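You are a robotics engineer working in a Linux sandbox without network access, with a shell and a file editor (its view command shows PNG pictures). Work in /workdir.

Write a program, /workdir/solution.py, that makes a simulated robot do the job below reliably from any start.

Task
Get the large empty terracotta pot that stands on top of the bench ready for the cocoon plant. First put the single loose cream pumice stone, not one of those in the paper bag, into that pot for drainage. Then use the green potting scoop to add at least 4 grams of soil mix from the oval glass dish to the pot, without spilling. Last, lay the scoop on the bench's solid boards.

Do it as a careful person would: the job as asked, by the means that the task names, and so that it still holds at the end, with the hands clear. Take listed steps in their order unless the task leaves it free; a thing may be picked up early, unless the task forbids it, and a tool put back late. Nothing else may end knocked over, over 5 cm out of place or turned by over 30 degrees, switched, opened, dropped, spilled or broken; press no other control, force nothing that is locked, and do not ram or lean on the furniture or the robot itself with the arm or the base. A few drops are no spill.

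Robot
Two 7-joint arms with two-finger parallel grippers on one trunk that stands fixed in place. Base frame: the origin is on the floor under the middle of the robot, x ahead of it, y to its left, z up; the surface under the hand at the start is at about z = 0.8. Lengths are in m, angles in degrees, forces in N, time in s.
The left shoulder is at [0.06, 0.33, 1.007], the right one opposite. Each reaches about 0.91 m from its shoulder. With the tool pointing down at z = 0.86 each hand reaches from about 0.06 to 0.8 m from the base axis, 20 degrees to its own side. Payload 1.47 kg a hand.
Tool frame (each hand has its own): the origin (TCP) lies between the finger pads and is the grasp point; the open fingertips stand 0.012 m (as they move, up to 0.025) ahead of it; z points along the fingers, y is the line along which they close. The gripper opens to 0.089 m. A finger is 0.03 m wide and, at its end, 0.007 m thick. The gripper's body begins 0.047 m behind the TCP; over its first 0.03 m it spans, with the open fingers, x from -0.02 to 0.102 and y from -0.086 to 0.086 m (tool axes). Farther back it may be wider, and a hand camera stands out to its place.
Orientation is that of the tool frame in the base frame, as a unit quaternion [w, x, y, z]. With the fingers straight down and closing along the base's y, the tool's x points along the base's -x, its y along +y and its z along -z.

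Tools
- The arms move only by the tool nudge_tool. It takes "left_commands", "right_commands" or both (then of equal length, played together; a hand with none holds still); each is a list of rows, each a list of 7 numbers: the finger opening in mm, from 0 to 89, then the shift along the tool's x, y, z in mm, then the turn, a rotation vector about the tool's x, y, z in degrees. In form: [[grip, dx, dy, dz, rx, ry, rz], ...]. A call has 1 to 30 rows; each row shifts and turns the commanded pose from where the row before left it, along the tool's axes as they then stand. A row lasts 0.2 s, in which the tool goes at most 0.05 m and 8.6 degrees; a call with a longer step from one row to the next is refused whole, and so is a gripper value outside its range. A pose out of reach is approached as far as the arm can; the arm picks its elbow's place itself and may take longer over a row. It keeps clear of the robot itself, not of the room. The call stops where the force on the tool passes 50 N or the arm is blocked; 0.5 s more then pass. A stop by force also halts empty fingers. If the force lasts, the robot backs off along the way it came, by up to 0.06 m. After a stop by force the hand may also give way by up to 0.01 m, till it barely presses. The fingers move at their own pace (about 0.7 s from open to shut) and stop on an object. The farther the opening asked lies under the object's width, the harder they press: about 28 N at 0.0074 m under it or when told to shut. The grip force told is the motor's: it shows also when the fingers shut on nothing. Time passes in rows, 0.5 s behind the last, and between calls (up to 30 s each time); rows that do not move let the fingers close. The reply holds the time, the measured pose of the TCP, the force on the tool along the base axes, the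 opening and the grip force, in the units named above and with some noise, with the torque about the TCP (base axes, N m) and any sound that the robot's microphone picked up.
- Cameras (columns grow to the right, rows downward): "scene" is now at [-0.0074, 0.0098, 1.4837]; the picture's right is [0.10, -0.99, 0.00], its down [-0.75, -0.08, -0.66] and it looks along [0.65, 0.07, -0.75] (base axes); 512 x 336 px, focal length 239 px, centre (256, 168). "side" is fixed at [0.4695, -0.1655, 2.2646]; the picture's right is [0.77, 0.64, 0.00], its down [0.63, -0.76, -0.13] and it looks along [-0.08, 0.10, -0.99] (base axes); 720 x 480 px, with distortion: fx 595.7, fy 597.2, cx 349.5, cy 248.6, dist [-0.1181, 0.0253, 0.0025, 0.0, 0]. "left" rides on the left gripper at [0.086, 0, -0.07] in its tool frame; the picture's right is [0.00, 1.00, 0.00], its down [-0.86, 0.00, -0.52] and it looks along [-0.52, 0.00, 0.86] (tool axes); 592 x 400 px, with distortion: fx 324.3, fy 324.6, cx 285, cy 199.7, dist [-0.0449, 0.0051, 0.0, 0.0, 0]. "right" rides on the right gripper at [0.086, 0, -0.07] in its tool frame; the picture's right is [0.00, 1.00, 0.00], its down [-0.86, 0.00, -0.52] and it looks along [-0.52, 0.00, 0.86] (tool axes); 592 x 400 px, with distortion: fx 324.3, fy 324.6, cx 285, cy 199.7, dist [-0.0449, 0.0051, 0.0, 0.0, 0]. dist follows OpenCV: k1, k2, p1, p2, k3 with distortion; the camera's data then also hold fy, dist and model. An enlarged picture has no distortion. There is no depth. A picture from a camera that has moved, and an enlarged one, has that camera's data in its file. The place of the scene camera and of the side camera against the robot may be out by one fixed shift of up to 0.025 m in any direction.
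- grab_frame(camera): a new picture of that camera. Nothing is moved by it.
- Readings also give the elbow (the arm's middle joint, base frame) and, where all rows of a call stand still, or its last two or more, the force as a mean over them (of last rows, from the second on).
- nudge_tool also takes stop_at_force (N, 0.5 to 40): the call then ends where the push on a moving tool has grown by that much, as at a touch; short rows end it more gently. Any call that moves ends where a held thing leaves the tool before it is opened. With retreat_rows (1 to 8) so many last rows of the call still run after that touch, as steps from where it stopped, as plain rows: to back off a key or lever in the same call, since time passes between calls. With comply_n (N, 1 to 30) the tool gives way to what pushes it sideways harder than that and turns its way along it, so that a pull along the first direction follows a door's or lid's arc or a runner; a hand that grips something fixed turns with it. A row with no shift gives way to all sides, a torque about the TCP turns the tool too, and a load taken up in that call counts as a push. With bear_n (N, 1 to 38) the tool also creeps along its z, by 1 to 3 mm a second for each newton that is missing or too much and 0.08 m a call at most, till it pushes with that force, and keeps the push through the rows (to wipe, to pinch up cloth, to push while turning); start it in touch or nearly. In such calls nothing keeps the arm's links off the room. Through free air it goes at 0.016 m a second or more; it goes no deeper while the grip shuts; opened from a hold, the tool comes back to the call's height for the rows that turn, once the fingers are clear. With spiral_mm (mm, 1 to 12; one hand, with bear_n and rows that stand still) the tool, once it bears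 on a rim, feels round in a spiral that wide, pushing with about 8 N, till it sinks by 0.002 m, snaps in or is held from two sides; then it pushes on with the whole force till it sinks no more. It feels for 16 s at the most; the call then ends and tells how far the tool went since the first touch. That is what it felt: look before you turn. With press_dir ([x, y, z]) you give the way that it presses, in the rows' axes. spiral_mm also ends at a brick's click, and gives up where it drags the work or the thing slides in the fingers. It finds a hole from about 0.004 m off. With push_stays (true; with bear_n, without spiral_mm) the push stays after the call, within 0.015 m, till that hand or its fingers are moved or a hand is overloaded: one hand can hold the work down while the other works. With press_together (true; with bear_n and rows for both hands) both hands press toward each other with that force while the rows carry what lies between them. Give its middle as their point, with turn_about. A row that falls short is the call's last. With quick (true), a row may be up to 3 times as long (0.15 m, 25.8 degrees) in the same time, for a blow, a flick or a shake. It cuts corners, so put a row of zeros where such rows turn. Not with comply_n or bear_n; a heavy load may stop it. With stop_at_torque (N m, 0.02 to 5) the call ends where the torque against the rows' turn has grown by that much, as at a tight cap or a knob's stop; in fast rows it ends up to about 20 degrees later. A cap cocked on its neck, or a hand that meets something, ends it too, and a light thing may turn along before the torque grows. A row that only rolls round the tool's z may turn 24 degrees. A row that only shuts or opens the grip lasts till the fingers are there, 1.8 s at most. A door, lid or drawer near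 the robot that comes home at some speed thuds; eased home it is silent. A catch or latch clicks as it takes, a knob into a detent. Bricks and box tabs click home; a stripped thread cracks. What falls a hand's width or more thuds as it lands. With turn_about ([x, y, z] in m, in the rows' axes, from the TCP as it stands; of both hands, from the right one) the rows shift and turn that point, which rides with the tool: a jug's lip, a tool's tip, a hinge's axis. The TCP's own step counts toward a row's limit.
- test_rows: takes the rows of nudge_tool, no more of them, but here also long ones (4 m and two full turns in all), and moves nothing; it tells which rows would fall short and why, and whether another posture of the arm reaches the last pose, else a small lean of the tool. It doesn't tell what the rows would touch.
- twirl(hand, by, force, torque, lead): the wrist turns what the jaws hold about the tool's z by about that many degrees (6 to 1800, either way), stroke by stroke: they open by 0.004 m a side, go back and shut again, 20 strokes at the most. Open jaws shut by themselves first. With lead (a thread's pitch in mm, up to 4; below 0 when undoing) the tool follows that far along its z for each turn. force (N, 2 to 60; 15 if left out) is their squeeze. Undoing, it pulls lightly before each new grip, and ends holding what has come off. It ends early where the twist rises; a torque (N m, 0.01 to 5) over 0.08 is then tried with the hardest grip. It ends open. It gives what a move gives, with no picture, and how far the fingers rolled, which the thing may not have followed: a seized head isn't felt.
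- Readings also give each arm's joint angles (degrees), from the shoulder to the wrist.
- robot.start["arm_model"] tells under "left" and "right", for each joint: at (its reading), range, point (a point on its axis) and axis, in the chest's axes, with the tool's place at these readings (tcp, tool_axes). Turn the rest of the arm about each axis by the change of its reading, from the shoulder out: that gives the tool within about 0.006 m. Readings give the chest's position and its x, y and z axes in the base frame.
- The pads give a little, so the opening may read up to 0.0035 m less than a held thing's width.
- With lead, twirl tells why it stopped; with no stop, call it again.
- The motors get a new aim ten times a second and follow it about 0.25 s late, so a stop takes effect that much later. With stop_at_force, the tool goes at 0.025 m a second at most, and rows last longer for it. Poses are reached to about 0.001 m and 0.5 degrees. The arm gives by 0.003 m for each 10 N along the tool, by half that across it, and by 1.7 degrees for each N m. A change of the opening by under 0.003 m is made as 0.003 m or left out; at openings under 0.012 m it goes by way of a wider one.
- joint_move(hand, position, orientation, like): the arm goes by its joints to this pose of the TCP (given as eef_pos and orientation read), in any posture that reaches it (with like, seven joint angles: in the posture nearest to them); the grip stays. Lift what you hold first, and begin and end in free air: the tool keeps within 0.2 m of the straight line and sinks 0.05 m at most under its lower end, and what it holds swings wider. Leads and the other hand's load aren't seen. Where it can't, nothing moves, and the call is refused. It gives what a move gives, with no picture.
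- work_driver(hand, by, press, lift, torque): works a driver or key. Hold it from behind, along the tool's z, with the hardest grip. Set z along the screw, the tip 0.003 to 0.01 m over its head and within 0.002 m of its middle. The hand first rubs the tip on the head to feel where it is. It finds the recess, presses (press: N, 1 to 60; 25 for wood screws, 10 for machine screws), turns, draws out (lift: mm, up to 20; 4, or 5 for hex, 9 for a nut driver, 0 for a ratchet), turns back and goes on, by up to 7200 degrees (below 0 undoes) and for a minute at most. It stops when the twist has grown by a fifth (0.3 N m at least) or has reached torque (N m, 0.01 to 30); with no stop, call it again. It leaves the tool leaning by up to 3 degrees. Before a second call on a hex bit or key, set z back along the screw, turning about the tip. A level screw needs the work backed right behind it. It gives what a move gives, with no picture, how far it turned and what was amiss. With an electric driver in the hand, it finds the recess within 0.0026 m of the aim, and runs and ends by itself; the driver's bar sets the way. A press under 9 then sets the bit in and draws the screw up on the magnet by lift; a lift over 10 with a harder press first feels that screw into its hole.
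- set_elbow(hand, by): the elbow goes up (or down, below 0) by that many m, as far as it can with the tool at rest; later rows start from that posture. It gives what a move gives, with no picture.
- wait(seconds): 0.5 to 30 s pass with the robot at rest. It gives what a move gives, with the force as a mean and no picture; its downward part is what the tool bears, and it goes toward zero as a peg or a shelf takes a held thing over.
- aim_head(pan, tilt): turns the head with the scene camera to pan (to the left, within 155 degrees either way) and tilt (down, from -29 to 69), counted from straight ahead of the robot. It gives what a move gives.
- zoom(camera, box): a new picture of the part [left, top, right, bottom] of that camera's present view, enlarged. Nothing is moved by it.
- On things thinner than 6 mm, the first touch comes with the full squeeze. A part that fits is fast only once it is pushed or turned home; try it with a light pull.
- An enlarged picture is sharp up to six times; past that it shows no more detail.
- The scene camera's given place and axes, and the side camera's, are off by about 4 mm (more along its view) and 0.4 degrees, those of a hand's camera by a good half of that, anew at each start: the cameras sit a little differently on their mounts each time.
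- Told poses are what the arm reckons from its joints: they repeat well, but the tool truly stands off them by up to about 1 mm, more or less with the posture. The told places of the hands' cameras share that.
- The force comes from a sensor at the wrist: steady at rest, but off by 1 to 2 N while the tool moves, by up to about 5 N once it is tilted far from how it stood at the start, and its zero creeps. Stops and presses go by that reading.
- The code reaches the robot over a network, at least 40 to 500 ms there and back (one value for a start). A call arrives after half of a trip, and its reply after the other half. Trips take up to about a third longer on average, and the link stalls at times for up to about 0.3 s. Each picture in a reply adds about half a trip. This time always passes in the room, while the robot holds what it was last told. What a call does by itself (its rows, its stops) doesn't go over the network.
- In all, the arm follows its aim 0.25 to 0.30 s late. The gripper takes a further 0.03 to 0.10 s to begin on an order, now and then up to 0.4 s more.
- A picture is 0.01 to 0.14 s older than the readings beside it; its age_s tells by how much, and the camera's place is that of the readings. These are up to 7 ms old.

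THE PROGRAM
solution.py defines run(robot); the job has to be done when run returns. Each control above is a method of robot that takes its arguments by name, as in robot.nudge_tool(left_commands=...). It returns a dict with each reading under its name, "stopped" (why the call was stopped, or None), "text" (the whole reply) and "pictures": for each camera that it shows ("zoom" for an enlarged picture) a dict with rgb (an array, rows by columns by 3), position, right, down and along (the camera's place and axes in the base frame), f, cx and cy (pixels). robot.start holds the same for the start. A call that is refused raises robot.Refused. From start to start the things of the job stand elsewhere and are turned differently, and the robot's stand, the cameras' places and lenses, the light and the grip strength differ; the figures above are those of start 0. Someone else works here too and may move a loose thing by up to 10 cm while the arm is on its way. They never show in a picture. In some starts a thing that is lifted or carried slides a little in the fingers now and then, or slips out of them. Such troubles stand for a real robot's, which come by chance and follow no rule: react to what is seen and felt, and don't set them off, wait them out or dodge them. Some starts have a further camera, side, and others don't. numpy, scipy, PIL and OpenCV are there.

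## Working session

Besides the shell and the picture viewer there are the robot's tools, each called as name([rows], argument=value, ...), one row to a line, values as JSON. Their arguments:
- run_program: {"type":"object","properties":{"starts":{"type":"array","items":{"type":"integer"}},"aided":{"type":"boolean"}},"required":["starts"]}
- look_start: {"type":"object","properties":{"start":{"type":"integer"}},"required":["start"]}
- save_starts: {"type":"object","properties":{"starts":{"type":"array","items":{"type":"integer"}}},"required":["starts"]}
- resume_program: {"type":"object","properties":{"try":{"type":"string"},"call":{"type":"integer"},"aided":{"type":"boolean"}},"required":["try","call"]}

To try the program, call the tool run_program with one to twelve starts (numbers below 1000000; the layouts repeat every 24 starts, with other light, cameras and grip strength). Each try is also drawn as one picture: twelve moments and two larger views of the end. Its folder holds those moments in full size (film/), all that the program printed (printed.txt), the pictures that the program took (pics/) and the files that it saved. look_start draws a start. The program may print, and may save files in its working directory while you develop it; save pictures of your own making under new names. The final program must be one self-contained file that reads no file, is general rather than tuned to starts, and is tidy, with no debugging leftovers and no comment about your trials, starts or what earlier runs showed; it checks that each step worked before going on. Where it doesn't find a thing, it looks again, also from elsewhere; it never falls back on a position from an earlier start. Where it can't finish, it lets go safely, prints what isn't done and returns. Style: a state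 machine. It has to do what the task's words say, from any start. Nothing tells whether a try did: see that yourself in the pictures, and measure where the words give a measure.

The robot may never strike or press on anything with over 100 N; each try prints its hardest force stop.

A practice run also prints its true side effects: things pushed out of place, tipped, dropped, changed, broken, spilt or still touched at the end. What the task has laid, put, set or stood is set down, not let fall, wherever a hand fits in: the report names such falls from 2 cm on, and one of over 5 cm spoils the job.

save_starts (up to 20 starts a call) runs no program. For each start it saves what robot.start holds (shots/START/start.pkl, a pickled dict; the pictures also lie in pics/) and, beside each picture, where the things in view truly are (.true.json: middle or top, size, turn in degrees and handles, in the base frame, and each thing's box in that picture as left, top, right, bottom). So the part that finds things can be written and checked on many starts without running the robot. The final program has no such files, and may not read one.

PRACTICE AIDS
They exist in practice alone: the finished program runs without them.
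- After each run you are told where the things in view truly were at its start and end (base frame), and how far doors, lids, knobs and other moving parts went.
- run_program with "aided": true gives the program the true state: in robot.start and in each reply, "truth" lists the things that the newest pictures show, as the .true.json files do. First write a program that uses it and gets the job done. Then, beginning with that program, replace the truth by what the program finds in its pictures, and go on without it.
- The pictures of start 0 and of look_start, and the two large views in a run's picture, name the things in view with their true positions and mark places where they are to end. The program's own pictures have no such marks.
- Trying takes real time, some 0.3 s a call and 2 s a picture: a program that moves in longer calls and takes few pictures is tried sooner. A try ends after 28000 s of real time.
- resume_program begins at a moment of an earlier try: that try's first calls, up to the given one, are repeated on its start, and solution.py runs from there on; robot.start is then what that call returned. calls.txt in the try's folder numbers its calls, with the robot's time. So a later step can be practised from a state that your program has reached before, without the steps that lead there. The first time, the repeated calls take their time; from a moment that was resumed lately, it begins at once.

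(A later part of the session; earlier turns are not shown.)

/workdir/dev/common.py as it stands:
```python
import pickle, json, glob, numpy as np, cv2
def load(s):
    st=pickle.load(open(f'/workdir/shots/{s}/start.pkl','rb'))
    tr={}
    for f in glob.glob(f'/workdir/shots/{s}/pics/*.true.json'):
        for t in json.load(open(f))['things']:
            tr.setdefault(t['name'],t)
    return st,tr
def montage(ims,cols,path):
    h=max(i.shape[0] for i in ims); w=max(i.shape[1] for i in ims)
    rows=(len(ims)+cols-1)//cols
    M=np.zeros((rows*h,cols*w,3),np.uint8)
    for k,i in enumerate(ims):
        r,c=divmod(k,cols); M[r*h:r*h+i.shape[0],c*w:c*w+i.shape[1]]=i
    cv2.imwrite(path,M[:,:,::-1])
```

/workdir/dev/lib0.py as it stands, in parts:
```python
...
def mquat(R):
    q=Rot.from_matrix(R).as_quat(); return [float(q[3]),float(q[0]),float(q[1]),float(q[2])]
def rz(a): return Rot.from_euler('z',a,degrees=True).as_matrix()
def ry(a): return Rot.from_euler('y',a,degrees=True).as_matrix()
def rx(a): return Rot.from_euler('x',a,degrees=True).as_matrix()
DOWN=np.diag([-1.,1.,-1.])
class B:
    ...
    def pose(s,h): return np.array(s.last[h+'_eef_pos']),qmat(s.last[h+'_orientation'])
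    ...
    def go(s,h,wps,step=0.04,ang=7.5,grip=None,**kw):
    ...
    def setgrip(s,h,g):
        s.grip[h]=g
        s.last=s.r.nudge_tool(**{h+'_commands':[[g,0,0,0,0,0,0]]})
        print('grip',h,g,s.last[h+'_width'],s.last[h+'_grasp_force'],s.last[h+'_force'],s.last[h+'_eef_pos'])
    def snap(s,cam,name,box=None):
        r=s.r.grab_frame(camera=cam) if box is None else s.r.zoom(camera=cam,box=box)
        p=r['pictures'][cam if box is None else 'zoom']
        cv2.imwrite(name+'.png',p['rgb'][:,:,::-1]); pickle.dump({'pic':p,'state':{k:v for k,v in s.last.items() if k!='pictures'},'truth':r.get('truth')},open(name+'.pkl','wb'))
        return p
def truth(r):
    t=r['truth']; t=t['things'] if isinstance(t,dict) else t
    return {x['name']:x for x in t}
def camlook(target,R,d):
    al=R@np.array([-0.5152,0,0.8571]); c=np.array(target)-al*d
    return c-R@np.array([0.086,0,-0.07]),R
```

View /workdir/dev/a.png

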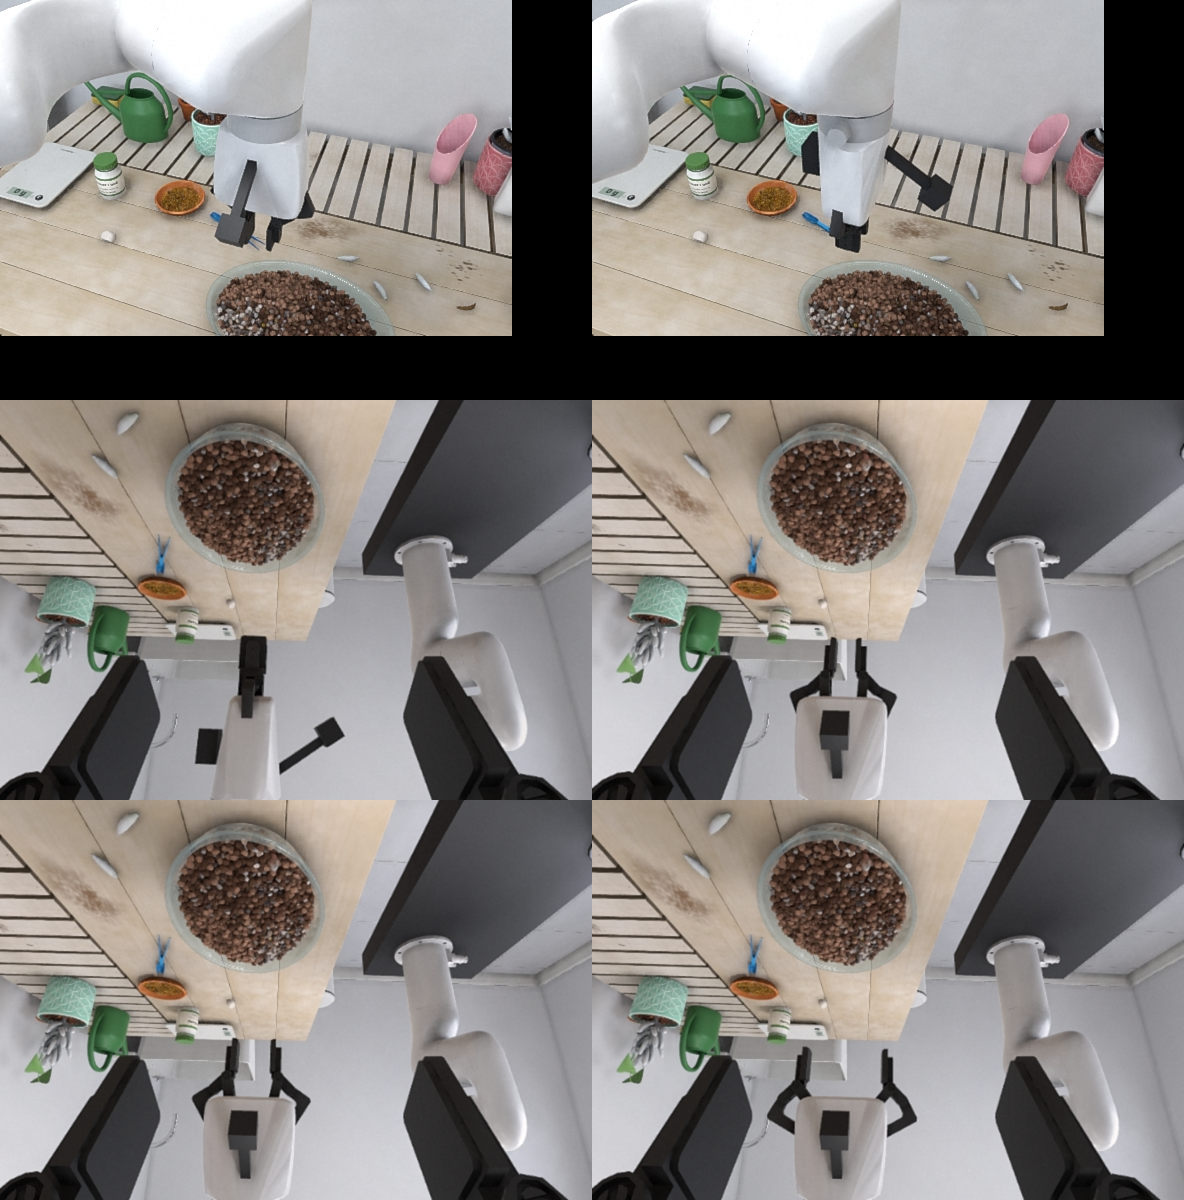

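```bash
cd /workdir; cat >> dev/lib0.py <<'E'

class Arm:
    def __init__(s,start,hand):
        m=start['arm_model'][hand]; s.hand=hand
        s.q0=np.radians(m['at']); s.lim=np.radians(m['range']); c=np.array(start['chest position']); A=np.array(start['chest axes']).T
        s.pt=np.array(m['point'])@A.T+c; s.ax=np.array(m['axis'])@A.T; s.ax/=np.linalg.norm(s.ax,axis=1)[:,None]
        s.tcp=A@np.array(m['tcp'])+c; s.R=Rot.from_matrix(A@np.array(m['tool_axes']).T).as_matrix()
        s.K=[np.array([[0,-a[2],a[1]],[a[2],0,-a[0]],[-a[1],a[0],0]]) for a in s.ax]; s.K2=[k@k for k in s.K]
    def fk(s,q):
        R=np.eye(3); t=np.zeros(3); P=np.zeros((7,3)); A=np.zeros((7,3))
        for i in range(7):
            P[i]=R@s.pt[i]+t; A[i]=R@s.ax[i]; d=q[i]-s.q0[i]
            R=R@(np.eye(3)+np.sin(d)*s.K[i]+(1-np.cos(d))*s.K2[i]); t=P[i]-R@s.pt[i]
        return R@s.tcp+t,R@s.R,P,A
    def ik(s,p,R,q,iters=80):
        q=np.array(q,float); mid=s.lim.mean(1); half=(s.lim[:,1]-s.lim[:,0])/2
        for it in range(iters):
            p0,R0,P,A=s.fk(q)
            e=np.r_[p-p0,0.3*Rot.from_matrix(R@R0.T).as_rotvec()]
            J=np.vstack([np.cross(A,p0-P).T,0.3*A.T])
            Ji=J.T@np.linalg.inv(J@J.T+1e-4*np.eye(6))
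            u=(q-mid)/half
            g=-2.0*u**7-0.05*u
            g[:3]+=2.0*np.cross(A[:3],P[3]-P[:3])[:,2]
            dq=Ji@e+((np.eye(7)-Ji@J)@g*0.3 if it<iters-10 else 0)
            dq*=min(1,0.25/max(1e-9,np.abs(dq).max()))
            q=np.clip(q+dq,s.lim[:,0]+0.03,s.lim[:,1]-0.03)
        p0,R0,P,A=s.fk(q)
        err=np.linalg.norm(p-p0)+0.3*Rot.from_matrix(R@R0.T).magnitude()
        return q,err,P
    def best(s,p,R,q):
        out=[]
        for j7 in(-140,0,140):
            for base in (q,np.radians([20,0,0,90,0,90,0])):
                q1=np.array(base,float); q1[6]=np.radians(j7)
                q2,err,P=s.ik(np.array(p),R,q1)
                marg=np.minimum(q2-s.lim[:,0],s.lim[:,1]-q2).min()
                out.append((err*100+3*max(0,0.5-marg)-P[3,2]*3+0.05*np.abs(q2-q).sum(),q2,err,P))
        return min(out,key=lambda x:x[0])[1:]
def hand(phi,lean):
    # camera side toward phi, fingers pointing toward phi by lean
    return rz(phi+180)@DOWN@ry(lean)
def jmove(b,h,p,R):
    a=Arm(b.r.start if 'arm_model' in b.r.start else b.model,h)
    q,err,P=a.best(p,R,np.radians(b.last[h+'_joint angles']))
    print('plan',np.round(np.degrees(q)),round(err,4),P[3].round(3))
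    b.last=b.r.joint_move(hand=h,position=[float(x) for x in p],orientation=mquat(R),like=[float(x) for x in np.degrees(q)])
    print('t=%.1f'%b.last['time_s'],'jm',b.last[h+'_eef_pos'],b.last[h+'_joint angles'],b.last[h+'_elbow'],b.last['stopped'])
E
cd dev; python3 -c "
from common import *; from lib0 import *
np.set_printoptions(suppress=True,linewidth=200)
st,tr=load(0); a=Arm(st,'right')
q=np.radians([110.6, -35.7, -102.0, 108.3, -26.8, 97.1, -159.4]); print(a.fk(q)[:2],a.fk(q)[2])
print(hand(0,30))
import time;t=time.time()
for phi in range(-180,180,30):
    q,e,P=a.best([0.35,-0.38,0.83],hand(phi,30),a.q0); print(phi,np.degrees(q).round(),round(e,4),P[3].round(2),P[4].round(2))
print(time.time()-t)
for phi in (0,45,90):
  for lean in (45,30,0,-30,-50,-70):
    q,e,P=a.best([0.35,-0.2,0.99],hand(phi,lean),a.q0); print(phi,lean,np.degrees(q).round(),round(e,4),P[3].round(2),P[4].round(2))
"
```

```text
(array([ 0.44004294, -0.37007291,  0.92006068]), array([[-0.85892838,  0.00049745, -0.51209549],
       [ 0.00116163,  0.99999885, -0.00097698],
       [ 0.51209442, -0.00143402, -0.85892797]])) [[ 0.0602     -0.3298      1.0069    ]
 [ 0.0602     -0.3298      1.0069    ]
 [ 0.12035767 -0.4898873   1.24490782]
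 [ 0.17151075 -0.48006328  1.23846031]
 [ 0.50536172 -0.39644805  1.1685481 ]
 [ 0.50536172 -0.39644805  1.1685481 ]
 [ 0.51676354 -0.36995654  1.04872298]]
[[ 0.8660254 -0.         0.5      ]
 [-0.        -1.        -0.       ]
 [ 0.5        0.        -0.8660254]]
-180 [  91.  -47.  -92.  133.  -40.   87. -150.] 0.0 [ 0.12 -0.54  1.21] [ 0.42 -0.42  1.08]
-150 [ 42.   1. -42. 141. -15.  66. 160.] 0.0 [ 0.12 -0.33  1.3 ] [ 0.39 -0.33  1.08]
-120 [  8.  -6.  -1. 149. -28.  59. 146.] 0.0 [ 0.08 -0.33  1.3 ] [ 0.35 -0.3   1.08]
-90 [  6. -15.   1. 160. -41.  48. 129.] 0.0 [ 0.03 -0.33  1.3 ] [ 0.29 -0.3   1.07]
-60 [ 14. -27. -14. 171. -62.  37. 113.] 0.0 [-0.02 -0.36  1.29] [ 0.24 -0.33  1.06]
-30 [  1. -32. -21. 177. -81.  16.  86.] 0.0 [-0.05 -0.35  1.28] [ 0.2  -0.38  1.04]
0 [-10. -29.  19. 177.  85.   4. -74.] 0.0 [-0.03 -0.3   1.29] [ 0.21 -0.31  1.03]
30 [ -25.  -29.   11.  174.   66.   28. -103.] 0.0 [-0.03 -0.28  1.29] [ 0.22 -0.37  1.05]
60 [  -6.  -21.  -21.  165.   38.   39. -117.] 0.0 [-0.   -0.34  1.3 ] [ 0.24 -0.43  1.06]
90 [  24.  -15.  -52.  154.   20.   51. -130.] 0.0 [ 0.04 -0.38  1.3 ] [ 0.29 -0.46  1.07]
120 [  65.  -26.  -87.  144.   -7.   61. -132.] 0.0 [ 0.05 -0.47  1.27] [ 0.34 -0.48  1.07]
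150 [  81.  -36.  -94.  136.  -24.   74. -140.] 0.0 [ 0.09 -0.51  1.24] [ 0.39 -0.46  1.07]
1.0386288166046143
0 45 [ 48. -64. -11. 172. -55.  47.  71.] 0.0 [-0.09 -0.51  1.18] [ 0.16 -0.27  1.15]
0 30 [ 40. -54.  -6. 164. -29.  49.  50.] 0.0 [-0.1  -0.47  1.22] [ 0.18 -0.26  1.18]
0 0 [ 32. -31.  -7. 142.  -4.  70.  28.] 0.0 [-0.03 -0.39  1.28] [ 0.28 -0.24  1.24]
0 -30 [ 42.  -7. -24. 119.   7.  95.  18.] 0.0 [ 0.08 -0.34  1.3 ] [ 0.41 -0.22  1.24]
0 -50 [ 36.  11. -24. 106.  14. 113.  11.] 0.0 [ 0.16 -0.29  1.29] [ 0.49 -0.21  1.21]
0 -70 [ 17.  26.  -6.  94.  16. 129.  12.] 0.0 [ 0.23 -0.28  1.25] [ 0.56 -0.22  1.14]
45 45 [  1. -66.  13. 173.  55.  45. -66.] 0.0 [-0.19 -0.32  1.17] [ 0.16 -0.29  1.14]
45 30 [ 10. -55.   6. 164.  27.  47. -45.] 0.0 [-0.15 -0.36  1.22] [ 0.19 -0.28  1.18]
45 0 [ 36. -32. -10. 142.  -5.  70. -16.] 0.0 [-0.02 -0.4   1.28] [ 0.28 -0.24  1.24]
45 -30 [ 52.  -6. -21. 119.  -9.  96. -12.] 0.0 [ 0.09 -0.33  1.3 ] [ 0.38 -0.15  1.24]
45 -50 [ 50.  11. -19. 105.  -9. 113. -15.] 0.0 [ 0.14 -0.26  1.28] [ 0.44 -0.09  1.2 ]
45 -70 [ 42.  27. -10.  94. -12. 128. -16.] 0.0 [ 0.2  -0.22  1.25] [ 0.48 -0.04  1.14]
90 45 [   9.  -34.  -13.  152.   41.   69. -109.] 0.0 [-0.06 -0.36  1.28] [ 0.28 -0.36  1.18]
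90 30 [ 18. -37. -11. 150.  26.  64. -93.] 0.0 [-0.07 -0.38  1.27] [ 0.27 -0.32  1.21]
90 0 [ 34. -31.  -8. 142.  -4.  70. -62.] 0.0 [-0.03 -0.4   1.28] [ 0.28 -0.24  1.24]
90 -30 [ 52. -16. -10. 130. -24.  88. -41.] 0.0 [ 0.05 -0.36  1.3 ] [ 0.3  -0.13  1.23]
90 -50 [ 62.  -3. -14. 123. -31. 100. -35.] 0.0 [ 0.09 -0.3   1.3 ] [ 0.31 -0.05  1.2 ]
90 -70 [ 63.  11. -10. 118. -36. 112. -32.] 0.0 [ 0.12 -0.24  1.29] [0.31 0.01 1.14]
```

```bash
cd /workdir; cat dev/lib0.py > solution.py; cat >> solution.py <<'E'
def run(robot):
    b=B(robot); T=truth(robot.start)
    sc=np.array(T['green potting scoop']['centre']); st=np.array(T['pumice stone']['centre']); pot=np.array(T['large terracotta pot']['centre']); dish=np.array(T['oval glass dish']['centre'])
    yaw=T['green potting scoop']['yaw']
    R=hand(yaw-90,-50)
    p,_=camlook(sc,R,0.22)
    jmove(b,'right',p+[0,0,0.15],R)
    b.go('right',[(p,R)])
    b.snap('right','scoop_side');b.snap('right','scoop_side_z',[130,100,440,300])
    b.go('right',[(p+[0,0,0.06],R)])
    b.snap('right','scoop_side2');b.snap('right','scoop_side2_z',[130,20,440,220])
    b.go('right',[(p+[0,0,0.2],R)])
    R=hand(90,-50)
    p,_=camlook(dish+[0,0,0.02],R,0.33)
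    jmove(b,'left',p+[0,0,0.15],R)
    b.go('left',[(p,R)])
    b.snap('left','dish_side');b.snap('left','dish_side_z',[130,100,440,300])
    b.go('left',[(p+[0,0,0.2],R)])
    R=hand(20,31)
    p,_=camlook([0.55,0.72,0.82],R,0.3)
    jmove(b,'left',p,R)
    b.snap('left','scale')
E
```

```text
(no output)
```

run_program(starts=[0], aided=true)

```text
start 0: the program ran to its end; ended at 26 s after 15 calls; force stops 0; side effects: none; picture: runs/005_start0/film.png
truly, at the start (base frame, m): pumice stone middle [0.36, 0.382, 0.811], turned -6.0 degrees; large terracotta pot middle [0.388, -0.229, 0.849], turned -116.0 degrees; green potting scoop middle [0.402, -0.37, 0.804], turned 9.0 degrees; oval glass dish middle [0.39, 0.1, 0.826], turned -90.0 degrees; potting bench top [0.46, 0.05, 0.8], turned -90.0 degrees; cocoon plant leaf middle [0.528, -0.027, 0.805], turned 40.0 degrees; cocoon plant leaf middle [0.583, 0.041, 0.805], turned -70.0 degrees; cream glazed pot middle [0.575, -0.335, 0.858], turned -90.0 degrees
truly, at the end (base frame, m): pumice stone middle [0.36, 0.382, 0.811], turned -6.0 degrees; large terracotta pot middle [0.388, -0.229, 0.849], turned -116.0 degrees; green potting scoop middle [0.402, -0.37, 0.804], turned 9.0 degrees; oval glass dish middle [0.39, 0.1, 0.826], turned -90.0 degrees; potting bench top [0.46, 0.05, 0.8], turned -90.0 degrees; lid middle [0.6, 0.605, 0.894], turned -90.0 degrees; kitchen scale tare button middle [0.509, 0.74, 0.819], slid to -0.0 (shut 0.0, open 0.002); fertiliser jar middle [0.6, 0.605, 0.849], turned -90.0 degrees; kitchen scale middle [0.595, 0.795, 0.809], turned -90.0 degrees; pebble cup middle [0.575, -0.495, 0.838], turned -90.0 degrees; cream glazed pot middle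 [0.575, -0.335, 0.858], turned -90.0 degrees; label drawer middle [0.417, 0.588, 0.705], slid to 0.0 (shut 0.0, open 0.32); cloth drawer middle [0.417, -0.483, 0.705], slid to 0.0 (shut 0.0, open 0.32); fertiliser saucer middle [0.625, 0.44, 0.809], turned -90.0 degrees; watering can middle [0.85, 0.71, 0.894], turned -90.0 degrees; moisture meter middle [0.675, -0.668, 0.813], turned -90.0 degrees
truly, parts that move: cloth drawer slides from 0 (shut) to 320 (open) mm: 0 at the start, 0 to 0 on the way, 0 at the end; sprung prong of the tweezer spoon turns from 0 (shut) to 15 (open) degrees: -0 at the start, -0 to -0 on the way, -0 at the end; tool drawer slides from 0 (shut) to 320 (open) mm: 0 at the start, 0 to 0 on the way, 0 at the end; label drawer slides from 0 (shut) to 320 (open) mm: 0 at the start, 0 to 0 on the way, 0 at the end; kitchen scale tare button slides from 0 (shut) to 2 (open) mm: -0 at the start, -0 to -0 on the way, -0 at the end
plan [-17.  13. -28. 102.  34. 109.  33.] 0.0 [ 0.158 -0.385  1.282]
t=4.4 jm [0.4191, -0.4775, 1.0085] [-14.4, 13.1, -30.7, 102.3, 34.1, 109.2, 32.9] [0.1598, -0.3831, 1.2819] None
t=6.1 right at [ 0.4193 -0.4766  0.8605] err [0.3 0.5 1.2] 0.3 F [-0.6, 0.1, -0.3] w 0.0888 0.1 None [-17.7, 24.4, -25.4, 112.1, 36.9, 92.1, 21.0] []
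t=8.7 right at [ 0.419  -0.4769  0.9182] err [ 0.   0.2 -1.1] 0.2 F [0.1, -0.1, -0.5] w 0.0888 0.0 None [-17.4, 18.6, -26.3, 109.7, 34.7, 98.1, 26.0] []
t=11.7 right at [ 0.4191 -0.4777  1.0599] err [ 0.1 -0.6  0.6] 0.4 F [0.5, 0.1, -0.8] w 0.0888 0.0 None [-18.4, 11.4, -26.7, 95.8, 33.9, 115.6, 37.2] []
plan [-15. -19. -12. 129.  40.  95.  59.] 0.0 [0.012 0.328 1.301]
t=16.8 jm [0.3901, 0.3167, 1.0683] [-14.7, -19.2, -12.4, 128.7, 40.0, 94.8, 58.8] [0.0111, 0.329, 1.3011] None
t=18.5 left at [0.3897 0.3178 0.9185] err [-0.3  0.7  0. ] 0.3 F [0.0, 0.8, -0.3] w 0.0888 0.1 None [-13.9, -7.6, -12.4, 141.8, 43.3, 77.4, 41.9] []
t=21.8 left at [0.3894 0.3159 1.1187] err [-0.6 -1.2  0.2] 0.4 F [0.5, 0.4, -1.0] w 0.0888 0.1 None [-14.2, -20.2, -12.7, 121.9, 40.2, 100.5, 64.3] []
plan [-23.   4. -19. 116.  23.  34. -38.] 0.0 [0.116 0.373 1.296]
t=25.0 jm [0.5144, 0.7074, 1.0155] [-19.7, 3.9, -23.0, 115.5, 23.0, 34.1, -38.1] [0.1167, 0.3721, 1.2961] None
```

```bash
cd /workdir/dev; cat > mm.py <<'E'
import sys
from common import *
import glob
d=glob.glob('/workdir/runs/%s_*'%sys.argv[1])[0]+'/'
cols=int(sys.argv[2])
fs=[]
for n in sys.argv[3:]: fs+=sorted(glob.glob(d+n+'.png'))
ims=[]
for f in fs:
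    i=cv2.imread(f)[:,:,::-1].copy(); cv2.putText(i,f.split('/')[-1][:-4],(5,18),0,0.6,(255,255,0),2); ims.append(i)
if cols>3: ims=[cv2.resize(i,None,fx=0.66,fy=0.66,interpolation=cv2.INTER_AREA) for i in ims]
montage(ims,cols,'/workdir/dev/a.png')
E
python3 mm.py 005 2 'scoop_side*' 'dish_side*' scale
```

```text
(no output)
```

View /workdir/dev/a.png

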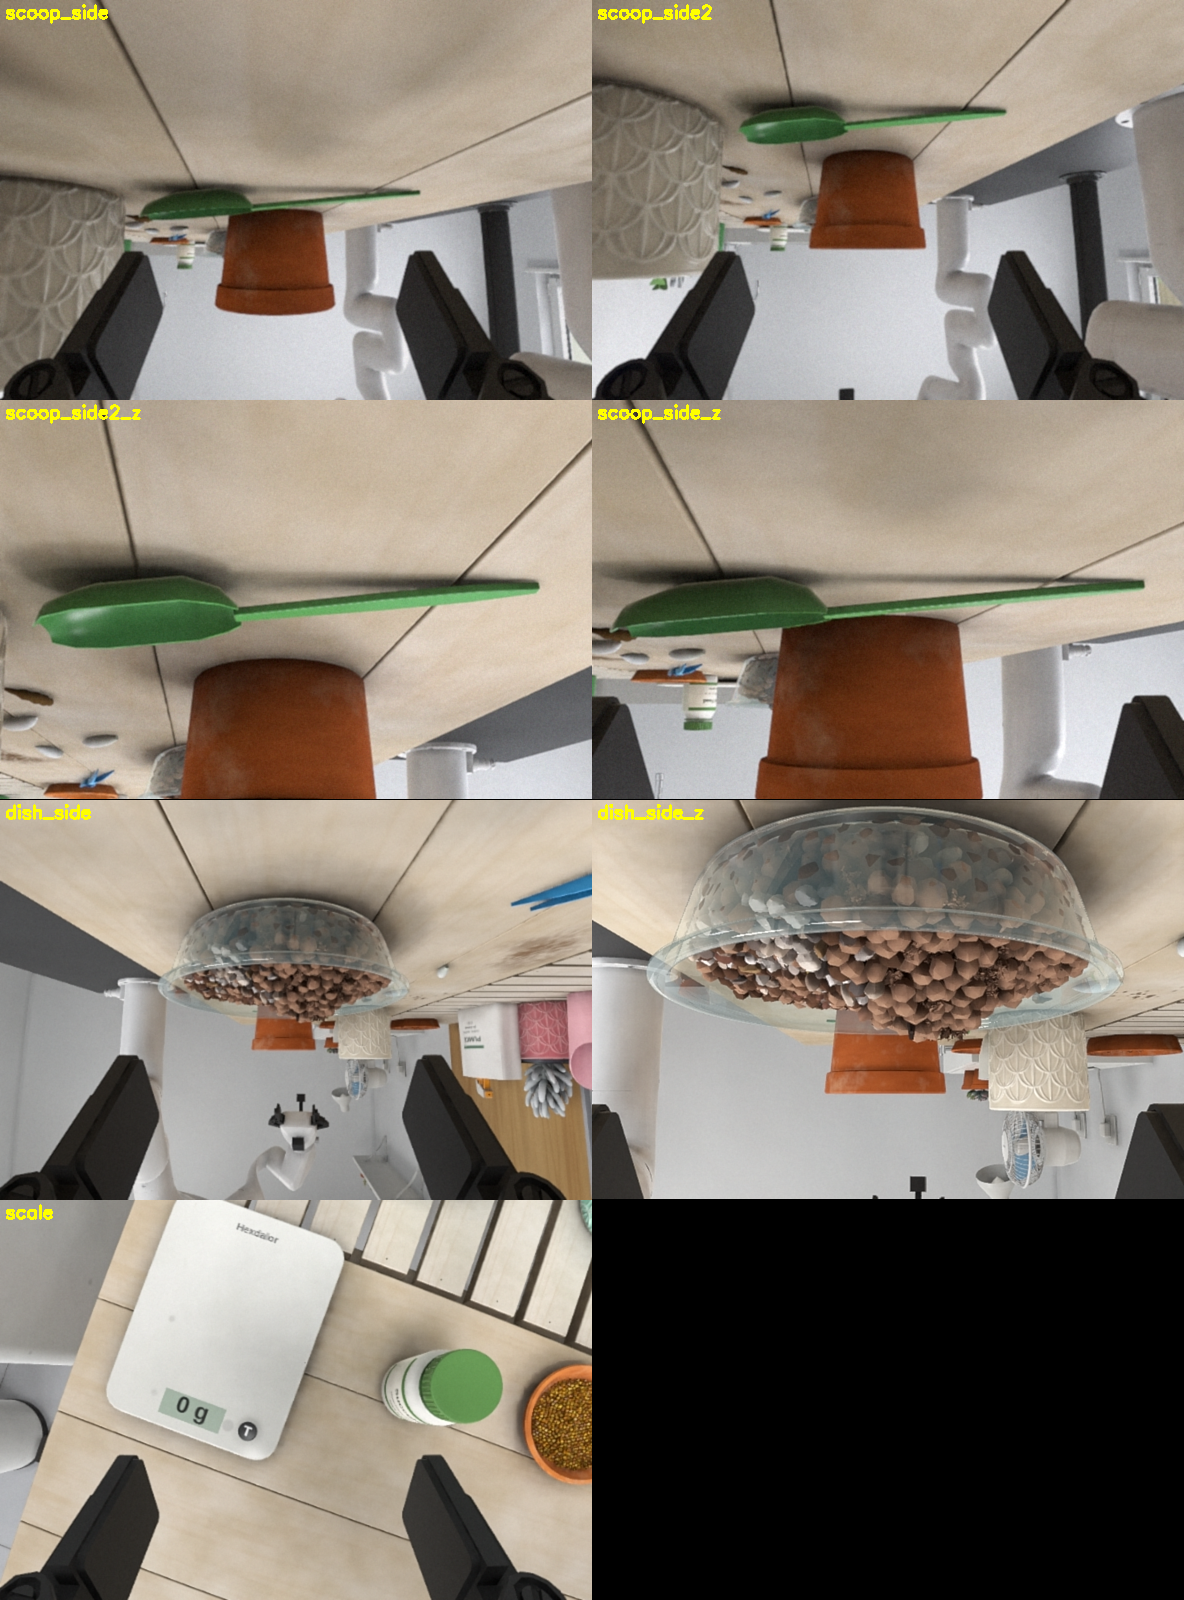

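```bash
cd /workdir/dev; cat >> lib0.py <<'E'
def project(pic,P):
    P=np.asarray(P,float)-np.array(pic['position'])
    z=P@np.array(pic['along']); x=P@np.array(pic['right'])/z; y=P@np.array(pic['down'])/z
    d=pic.get('dist')
    if d is not None:
        r2=x*x+y*y; k=1+d[0]*r2+d[1]*r2*r2+d[4]*r2**3
        x,y=x*k+2*d[2]*x*y+d[3]*(r2+2*x*x),y*k+d[2]*(r2+2*y*y)+2*d[3]*x*y
    return np.stack([pic['f']*x+pic['cx'],pic.get('fy',pic['f'])*y+pic['cy']],-1)
def rect(pic,o,u,v,us,vs):
    P=np.array(o)+us[None,:,None]*np.array(u)+vs[:,None,None]*np.array(v)
    uv=project(pic,P).astype(np.float32)
    return cv2.remap(pic['rgb'],uv[...,0]-0.5,uv[...,1]-0.5,cv2.INTER_LINEAR)
E
cat > t1.py <<'E'
from common import *; from lib0 import *
L=lambda p:pickle.load(open('../runs/'+p+'.pkl','rb'))['pic']
d=np.array([np.cos(np.radians(9)),np.sin(np.radians(9)),0]); n=np.array([-d[1],d[0],0])
us=np.arange(-0.11,0.11,0.0002); ims=[]
def grid(i,vs):
    i=i.copy()
    for k,u in enumerate(us):
        if round(u*5000)%50==0: i[:,k]=i[:,k]//2+[127,0,0]; cv2.putText(i,str(round(u*100)),(k+2,12),0,0.4,(0,0,255),1)
    for k,u in enumerate(vs):
        if round(u*5000)%50==0: i[k]=i[k]//2+[127,0,0]; cv2.putText(i,str(round(u*100)),(2,k),0,0.4,(0,0,255),1)
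    return i
vs=np.arange(0.04,-0.02,-0.0002)
ims.append(grid(rect(L('005_start0/scoop_side_z'),[0.402,-0.37,0.8],d,[0,0,1],us,vs),vs))
ims.append(grid(rect(L('005_start0/scoop_side2_z'),[0.402,-0.37,0.8],d,[0,0,1],us,vs),vs))
vs=np.arange(0.03,-0.03,-0.0002)
ims.append(grid(rect(L('003_start0/scoop_top_z'),[0.402,-0.37,0.812],d*np.cos(0.087)+[0,0,0.087],n,us,vs),vs))
montage(ims,1,'a.png')
# heap
P=[L('004_start3/dish%d'%k) for k in range(3)]
us=np.arange(-0.17,0.17,0.001); vs=np.arange(-0.12,0.12,0.001); zs=np.arange(0.81,0.885,0.001); C=[]
for z in zs:
    I=[cv2.GaussianBlur(rect(p,[0.44,0.1,z],[0,1,0],[1,0,0],us,vs).astype(np.float32),(0,0),0.8) for p in P]
    C.append(cv2.GaussianBlur(np.abs(I[0]-I[1]).sum(2)+np.abs(I[2]-I[1]).sum(2),(0,0),4))
H=zs[np.argmin(C,0)]
np.set_printoptions(linewidth=250)
print(np.round(us[10::15]*1000).astype(int)); print(np.round((H[15::15,10::15]-0.8)*1000).astype(int))
E
python3 t1.py
```

```text
[-160 -145 -130 -115 -100  -85  -70  -55  -40  -25  -10    5   20   35   50   65   80   95  110  125  140  155]
[[23 17 37 60 84 27 20 46 57 41 30 29 30 84 84 81 61 39 25 22 52 37]
 [31 47 40 10 23 40 63 36 38 39 35 36 36 68 60 35 77 17 10 74 58 42]
 [28 10 16 30 48 35 37 38 40 38 39 39 37 35 36 35 36 35 26 10 10 30]
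 [10 13 30 35 36 36 40 40 40 41 41 41 40 39 36 38 39 36 33 31 21 10]
 [10 27 33 35 39 39 40 41 43 43 44 45 43 43 40 42 43 42 41 37 34 14]
 [13 31 33 35 38 39 42 42 46 46 43 47 46 49 48 47 49 45 44 41 36 21]
 [20 31 34 31 37 36 40 42 45 48 50 53 54 55 62 58 52 52 48 41 38 31]
 [18 40 30 34 37 38 39 41 45 49 51 53 64 67 68 65 63 55 47 43 39 33]
 [10 35 24 30 34 37 40 42 40 49 51 59 70 72 72 68 62 55 48 42 36 26]
 [10 21 20 28 30 34 37 40 43 48 54 62 68 70 66 64 56 53 45 39 36 21]
 [31 10 14 23 29 34 37 39 39 45 48 55 57 66 61 56 52 47 13 82 33 56]
 [31 50 10 18 26 33 36 60 39 45 46 48 12 83 55 46 45 39 10 84 69 38]
 [35 64 84 10 23 31 31 34 40 39 41 45 44 47 43 44 39 30 10 10 77 56]
 [48 70 84 10 25 64 84 10 10 30 41 39 34 22 10 10 64 22 10 10 84 62]
 [59 84 84 10 40 84 84 10 10 15 33 26 13 10 10 10 84 38 10 10 84 75]]
```

View /workdir/dev/a.png

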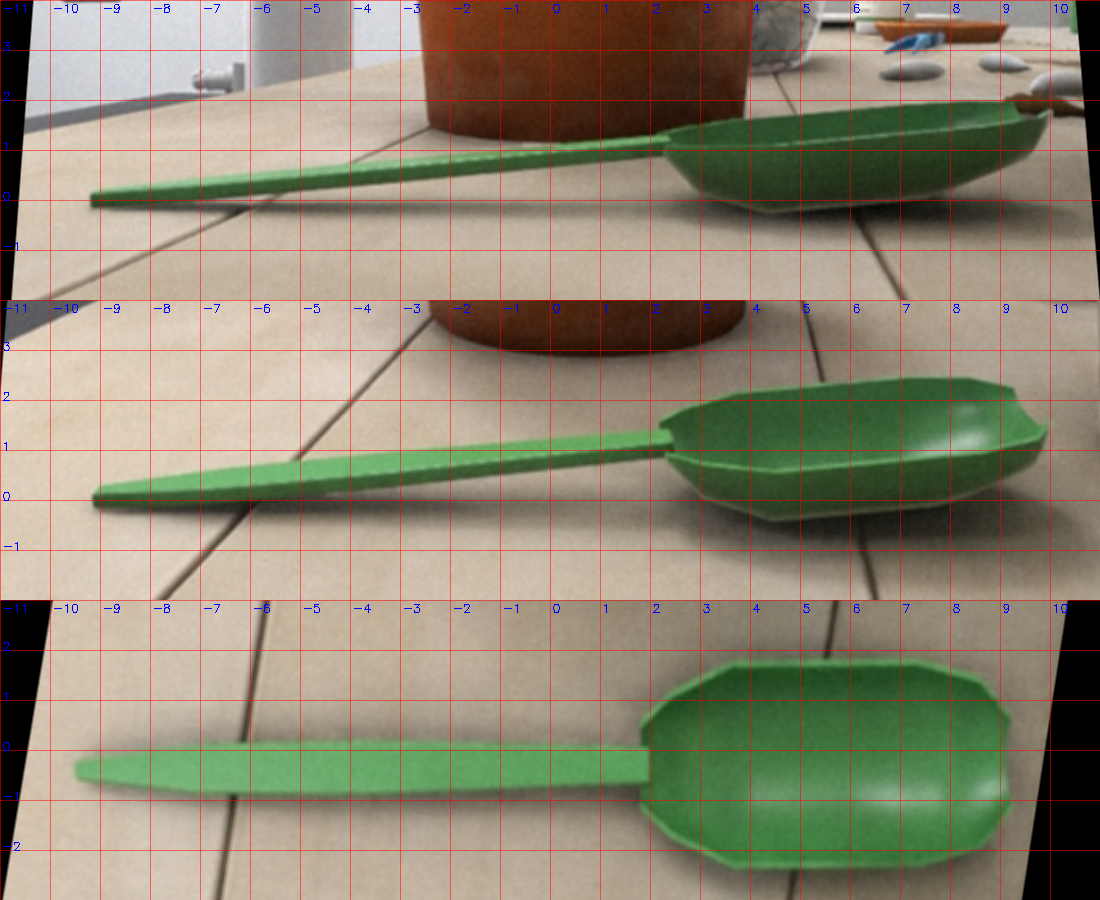

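```bash
cd /workdir; cat >> dev/lib0.py <<'E'
def sframe(phi,pitch): return rz(phi)@ry(-pitch)
def unit(a): return np.array([np.cos(np.radians(a)),np.sin(np.radians(a)),0])
def pick_scoop(b,T,lean=15,sg=-0.02):
    sc=np.array(T['green potting scoop']['centre']); yaw=T['green potting scoop']['yaw']; d=unit(yaw)
    R=hand(yaw,lean)
    tipc=np.array([sc[0],sc[1],0.8+0.001+0.015*np.sin(np.radians(abs(lean)))])+d*sg
    p=tipc-R[:,2]*0.0245
    jmove(b,'right',p+[0,0,0.2],R)
    b.go('right',[(p+[0,0,0.03],R)],grip=30)
    b.snap('right','pre')
    b.go('right',[(p-[0,0,0.004],R)],step=0.004,stop_at_force=4)
    p1,_=b.pose('right'); 
    b.go('right',[(p1+[0,0,0.002],R)])
    b.setgrip('right',0)
    p,R=b.pose('right')
    tip=np.array([sc[0],sc[1],0.8195])+d*0.095; RS=sframe(yaw,5)
    b.hold=(RS.T@(p-tip),RS.T@R)
    print('hold',b.hold)
    b.go('right',[(p+[0,0,0.03],R)],step=0.01)
    b.go('right',[(p+[0,0,0.18],R)])
    b.snap('right','held')
def spose(b,tip,phi,pitch,roll=0):
    RS=sframe(phi,pitch)@rx(roll); return np.array(tip)+RS@b.hold[0],RS@b.hold[1]
E
cat dev/lib0.py > solution.py; cat >> solution.py <<'E'
def run(robot):
    b=B(robot); T=truth(robot.start)
    pot=np.array(T['large terracotta pot']['centre']); dish=np.array(T['oval glass dish']['centre'])
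    R=hand(90,-20)
    p,_=camlook(dish+[0,0,0.04],R,0.36)
    jmove(b,'left',p,R)
    pick_scoop(b,T)
    phi=75; d=unit(phi); o=np.array([dish[0],dish[1],0.8])-d*0.05
    S=lambda u,z,pi: spose(b,o+d*u+[0,0,z],phi,pi)
    jmove(b,'right',*S(0,0.15,-30))
    b.go('right',[S(0,0.055,-35)])
    b.snap('left','s0',[160,110,410,290])
    b.go('right',[S(0.035,0.025,-35)],step=0.005)
    b.snap('left','s1',[160,110,410,290])
    b.go('right',[S(0.07,0.025,-25)],step=0.005,ang=2)
    b.snap('left','s2',[160,110,410,290]); b.snap('right','s2r')
    b.go('right',[S(0.08,0.045,-5),S(0.08,0.08,8)],step=0.005,ang=2)
    b.snap('left','s3',[160,110,410,290])
    b.go('right',[S(0.08,0.12,8)],step=0.005,ang=2)
    b.snap('left','s4',[160,110,410,290]); b.snap('right','s4r')
    print(robot.wait(seconds=2)['text'])
    print(robot.grab_frame(camera='left')['truth'])
E
```

```text
(no output)
```

run_program(starts=[0], aided=true)

```text
start 0: the program ran to its end; ended at 45 s after 25 calls; force stops 0; side effects: spilled 13 ml or g; big spoon is still touched; something was spilt; picture: runs/006_start0/film.png
truly, at the start (base frame, m): pumice stone middle [0.36, 0.382, 0.811], turned -6.0 degrees; large terracotta pot middle [0.388, -0.229, 0.849], turned -116.0 degrees; green potting scoop middle [0.402, -0.37, 0.804], turned 9.0 degrees; oval glass dish middle [0.39, 0.1, 0.826], turned -90.0 degrees; potting bench top [0.46, 0.05, 0.8], turned -90.0 degrees; cocoon plant leaf middle [0.528, -0.027, 0.805], turned 40.0 degrees; cocoon plant leaf middle [0.583, 0.041, 0.805], turned -70.0 degrees; cream glazed pot middle [0.575, -0.335, 0.858], turned -90.0 degrees
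truly, at the end (base frame, m): pumice stone middle [0.36, 0.382, 0.811], turned -6.0 degrees; large terracotta pot middle [0.388, -0.229, 0.849], turned -116.0 degrees; green potting scoop middle [0.373, 0.038, 0.899], turned 75.0 degrees; oval glass dish middle [0.39, 0.1, 0.826], turned -90.0 degrees; potting bench top [0.46, 0.05, 0.8], turned -90.0 degrees; cocoon plant leaf middle [0.528, -0.027, 0.805], turned 40.0 degrees; tool drawer middle [0.416, 0.05, 0.705], slid to 0.0 (shut 0.0, open 0.32); cocoon plant leaf middle [0.583, 0.041, 0.805], turned -70.0 degrees; cocoon plant leaf middle [0.572, -0.103, 0.805], turned -140.0 degrees; shrivelled leaf middle [0.543, -0.182, 0.803], turned -55.0 degrees; sprung prong of the tweezer spoon middle [0.565, 0.261, 0.805], turned to -0.0 degrees (shut 0.0, open 15.0); tweezer spoon middle [0.581, 0.285, 0.805], turned 70.0 degrees; fertiliser saucer middle [0.625, 0.44, 0.809], turned -90.0 degrees; cream glazed pot middle [0.575, -0.335, 0.858], turned -90.0 degrees; lid middle [0.6, 0.605, 0.894], turned -90.0 degrees; fertiliser jar middle [0.6, 0.605, 0.849], turned -90.0 degrees
truly, parts that move: sprung prong of the tweezer spoon turns from 0 (shut) to 15 (open) degrees: -0 at the start, -0 to -0 on the way, -0 at the end; tool drawer slides from 0 (shut) to 320 (open) mm: 0 at the start, 0 to 0 on the way, 0 at the end; cloth drawer slides from 0 (shut) to 320 (open) mm: 0 at the start, 0 to 0 on the way, 0 at the end
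039]
chest position: [0.0002, 0.0002, 1.0069]
chest axes: [[1.0, 0.0, 0.0], [0.0, 1.0, 0.0], [0.0, 0.0, 1.0]]
head pan, tilt: [5.9, 49.0]
[{'name': 'pumice stone', 'centre': [0.36, 0.382, 0.811], 'size': [0.026, 0.027, 0.023], 'yaw': -6.0, 'tilt': 27, 'foot_top_z': [0.792, 0.829]}, {'name': 'large terracotta pot', 'centre': [0.388, -0.229, 0.849], 'size': [0.128, 0.125, 0.098], 'yaw': -116.0, 'tilt': 0, 'foot_top_z': [0.8, 0.898]}, {'name': 'green potting scoop', 'centre': [0.373, 0.038, 0.899], 'size': [0.19, 0.042, 0.016], 'yaw': 75.0, 'tilt': 8, 'foot_top_z': [0.878, 0.92]}, {'name': 'oval glass dish', 'centre': [0.39, 0.1, 0.826], 'size': [0.319, 0.224, 0.052], 'yaw': -90.0, 'tilt': 0, 'foot_top_z': [0.8, 0.852]}, {'name': 'potting bench', 'top': [0.46, 0.05, 0.8], 'size': [1.68, 0.45], 'yaw': -90.0}, {'name': 'cocoon plant leaf', 'centre': [0.528, -0.027, 0.805], 'size': [0.047, 0.01, 0.012], 'yaw': 40.0, 'tilt': 30, 'foot_top_z': [0.797, 0.813]}, {'name': 'tool drawer', 'centre': [0.416, 0.05, 0.705], 'handles': [[0.206, 0.05, 0.715]], 'moves': 'slides', 'axis': [-1.0, 0.0, 0.0], 'now': 0.0, 'shut_open': [0.0, 0.32]}, {'name': 'cocoon plant leaf', 'centre': [0.583, 0.041, 0.805], 'size': [0.047, 0.01, 0.012], 'yaw': -70.0, 'tilt': 30, 'foot_top_z': [0.797, 0.813]}, {'name': 'cocoon plant leaf', 'centre': [0.572, -0.103, 0.805], 'size': [0.047, 0.01, 0.012], 'yaw': -140.0, 'tilt': 30, 'foot_top_z': [0.797, 0.813]}, {'name': 'shrivelled leaf', 'centre': [0.543, -0.182, 0.803], 'size': [0.041, 0.014, 0.008], 'yaw': -55.0, 'tilt': 17, 'foot_top_z': [0.797, 0.81]}, {'name': 'sprung prong of the tweezer spoon', 'centre': [0.565, 0.261, 0.805], 'moves': 'turns', 'axis': [0.0, 0.0, 1.0], 'pivot': [0.576, 0.284, 0.807], 'now': -0.0, 'shut_open': [0.0, 15.0]}, {'name': 'tweezer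 spoon', 'centre': [0.581, 0.285, 0.805], 'size': [0.145, 0.019, 0.011], 'yaw': 70.0, 'tilt': 0, 'foot_top_z': [0.8, 0.811]}, {'name': 'fertiliser saucer', 'centre': [0.625, 0.44, 0.809], 'size': [0.116, 0.113, 0.018], 'yaw': -90.0, 'tilt': 0, 'foot_top_z': [0.8, 0.818]}, {'name': 'cream glazed pot', 'centre': [0.575, -0.335, 0.858], 'size': [0.121, 0.119, 0.117], 'yaw': -90.0, 'tilt': 0, 'foot_top_z': [0.8, 0.917]}, {'name': 'lid', 'centre': [0.6, 0.605, 0.894], 'size': [0.051, 0.051, 0.015], 'yaw': -90.0, 'tilt': 0, 'foot_top_z': [0.886, 0.901]}, {'name': 'fertiliser jar', 'centre': [0.6, 0.605, 0.849], 'size': [0.06, 0.06, 0.098], 'yaw': -90.0, 'tilt': 0, 'foot_top_z': [0.8, 0.898]}]
```

```bash
cd /workdir/dev; head -60 ../runs/006_start0/printed.txt | cut -c1-250; python3 mm.py 006 3 pre held 's?' 's?r'
```

```text
plan [ -5. -29.   1. 131.  21.  80.  81.] 0.0 [-0.035  0.321  1.289]
t=5.4 jm [0.3897, 0.2745, 1.0559] [-5.9, -28.8, 1.2, 131.1, 20.9, 80.3, 81.1] [-0.035, 0.319, 1.2892] None
plan [ -1. -45.  -8. 148.  -2.  62. -16.] 0.0 [-0.109 -0.335  1.252]
t=9.0 jm [0.3763, -0.3744, 1.0286] [-0.8, -44.6, -8.2, 147.7, -1.5, 62.1, -15.8] [-0.109, -0.3351, 1.252] None
t=11.0 right at [ 0.3753 -0.3744  0.858 ] err [-0.7 -0.3 -0.5] 0.4 F [0.5, 0.0, -0.7] w 0.0295 0.0 None [-0.2, -29.7, -11.7, 168.5, -2.1, 26.7, -18.6] []
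t=14.6 right at [ 0.376  -0.3745  0.8279] err [ 0.  -0.4  3.4] 0.2 F [0.0, 0.1, -0.2] w 0.0295 0.0 stopped in row 9 (right hand): the force on the tool changed by as much as was asked; the commanded pose now lies on the row's line, as far along as th
t=15.7 right at [ 0.3755 -0.3747  0.8298] err [-0.5 -0.2 -0.1] 0.2 F [-0.4, 0.3, -0.4] w 0.0295 0.0 None [1.6, -23.2, -13.7, 170.2, -0.5, 18.3, -20.1] []
grip right 0 0.0108 27.7 [-0.3, 0.3, -0.4] [0.3757, -0.3747, 0.8299]
hold (array([-0.12034188, -0.00052791,  0.02096828]), array([[ 9.84871371e-01, -3.67556650e-03,  1.73248010e-01],
       [-3.56774745e-03, -9.99993200e-01, -9.33743399e-04],
       [ 1.73250264e-01,  3.01511997e-04, -9.84877787e-01]]))
t=18.8 right at [ 0.3757 -0.3745  0.8596] err [ 0.   0.2 -0.3] 0.0 F [0.0, 0.2, -0.6] w 0.0108 27.6 None [-0.2, -30.0, -11.9, 168.6, -1.8, 26.7, -18.6] []
t=20.6 right at [ 0.3752 -0.3745  1.0094] err [-0.5  0.2 -0.5] 0.1 F [-0.3, 0.2, -0.7] w 0.0108 28.1 None [-1.1, -44.5, -8.2, 150.8, -1.8, 59.1, -15.8] []
plan [ 32.   2.  18. 103.  -9.  93. -23.] 0.0 [ 0.104 -0.283  1.297]
t=23.5 jm [0.3531, -0.0388, 1.0284] [29.3, 2.5, 21.2, 102.7, -9.3, 93.2, -23.2] [0.1039, -0.2831, 1.298] None
t=25.0 right at [ 0.3547 -0.0322  0.941 ] err [-0.5 -0.2 -0.2] 0.3 F [-0.4, 0.3, -0.1] w 0.0108 28.0 None [30.7, 10.9, 21.7, 107.4, -12.9, 86.1, -18.2] []
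t=28.6 right at [0.3649 0.0033 0.9114] err [0.7 1.5 0.2] 0.4 F [-0.2, -0.1, 0.6] w 0.0108 28.4 None [36.4, 19.2, 18.5, 101.5, -14.5, 84.7, -14.9] []
t=31.4 right at [0.3688 0.0212 0.8953] err [-1.  -1.2  0.4] 0.2 F [-0.4, -0.2, -0.3] w 0.0108 27.9 None [33.9, 15.1, 19.2, 109.3, -11.1, 70.6, -16.9] []
t=37.0 right at [0.3675 0.0111 0.8839] err [ 0.8  0.2 -0.1] 0.4 F [0.1, 0.4, -0.1] w 0.0108 28.2 None [27.9, -3.8, 18.1, 141.0, 20.7, 28.6, -45.8] []
t=40.4 right at [0.3662 0.0104 0.9234] err [-0.5 -0.5 -0.6] 0.5 F [0.2, 0.5, -0.9] w 0.0108 28.1 None [27.7, -8.9, 17.4, 138.9, 20.7, 35.4, -45.0] []
time_s: 44.5
left_eef_pos: [0.3899, 0.2744, 1.056]
left_orientation: [0.123, 0.697, 0.696, -0.124]
left_force: [0.0, 0.3, -0.1]
left_mean force: [-0.14, 0.3, -0.13]
left_moment: [-0.05, -0.01, 0.01]
left_width: 0.0888
left_grasp_force: 0.0
left_joint angles: [-5.9, -28.8, 1.3, 131.1, 20.9, 80.3, 81.1]
left_elbow: [-0.034, 0.3189, 1.2889]
right_eef_pos: [0.3659, 0.0105, 0.9232]
right_orientation: [-0.098, 0.784, 0.601, 0.124]
right_force: [0.1, 0.4, -1.0]
right_mean force: [0.13, 0.44, -1.0]
right_moment: [-0.03, 0.02, -0.01]
right_width: 0.0108
right_grasp_force: 28.1
right_joint angles: [27.7, -8.9, 17.5, 138.9, 20.7, 35.4, -45.0]
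right_elbow: [0.057, -0.3141, 1.3039]
chest position: [0.0002, 0.0002, 1.0069]
chest axes: [[1.0, 0.0, 0.0], [0.0, 1.0, 0.0], [0.0, 0.0, 1.0]]
head pan, tilt: [5.9, 49.0]
[{'name': 'pumice stone', 'centre': [0.36, 0.382, 0.811], 'size': [0.026, 0.027, 0.023], 'yaw': -6.0, 'tilt': 27, 'foot_top_z': [0.792, 0.829]}, {'name': 'large terracotta pot', 'centre': [0.388, -0.229, 0.849], 'size': [0.128, 0.125, 0.098], 'yaw': 
```

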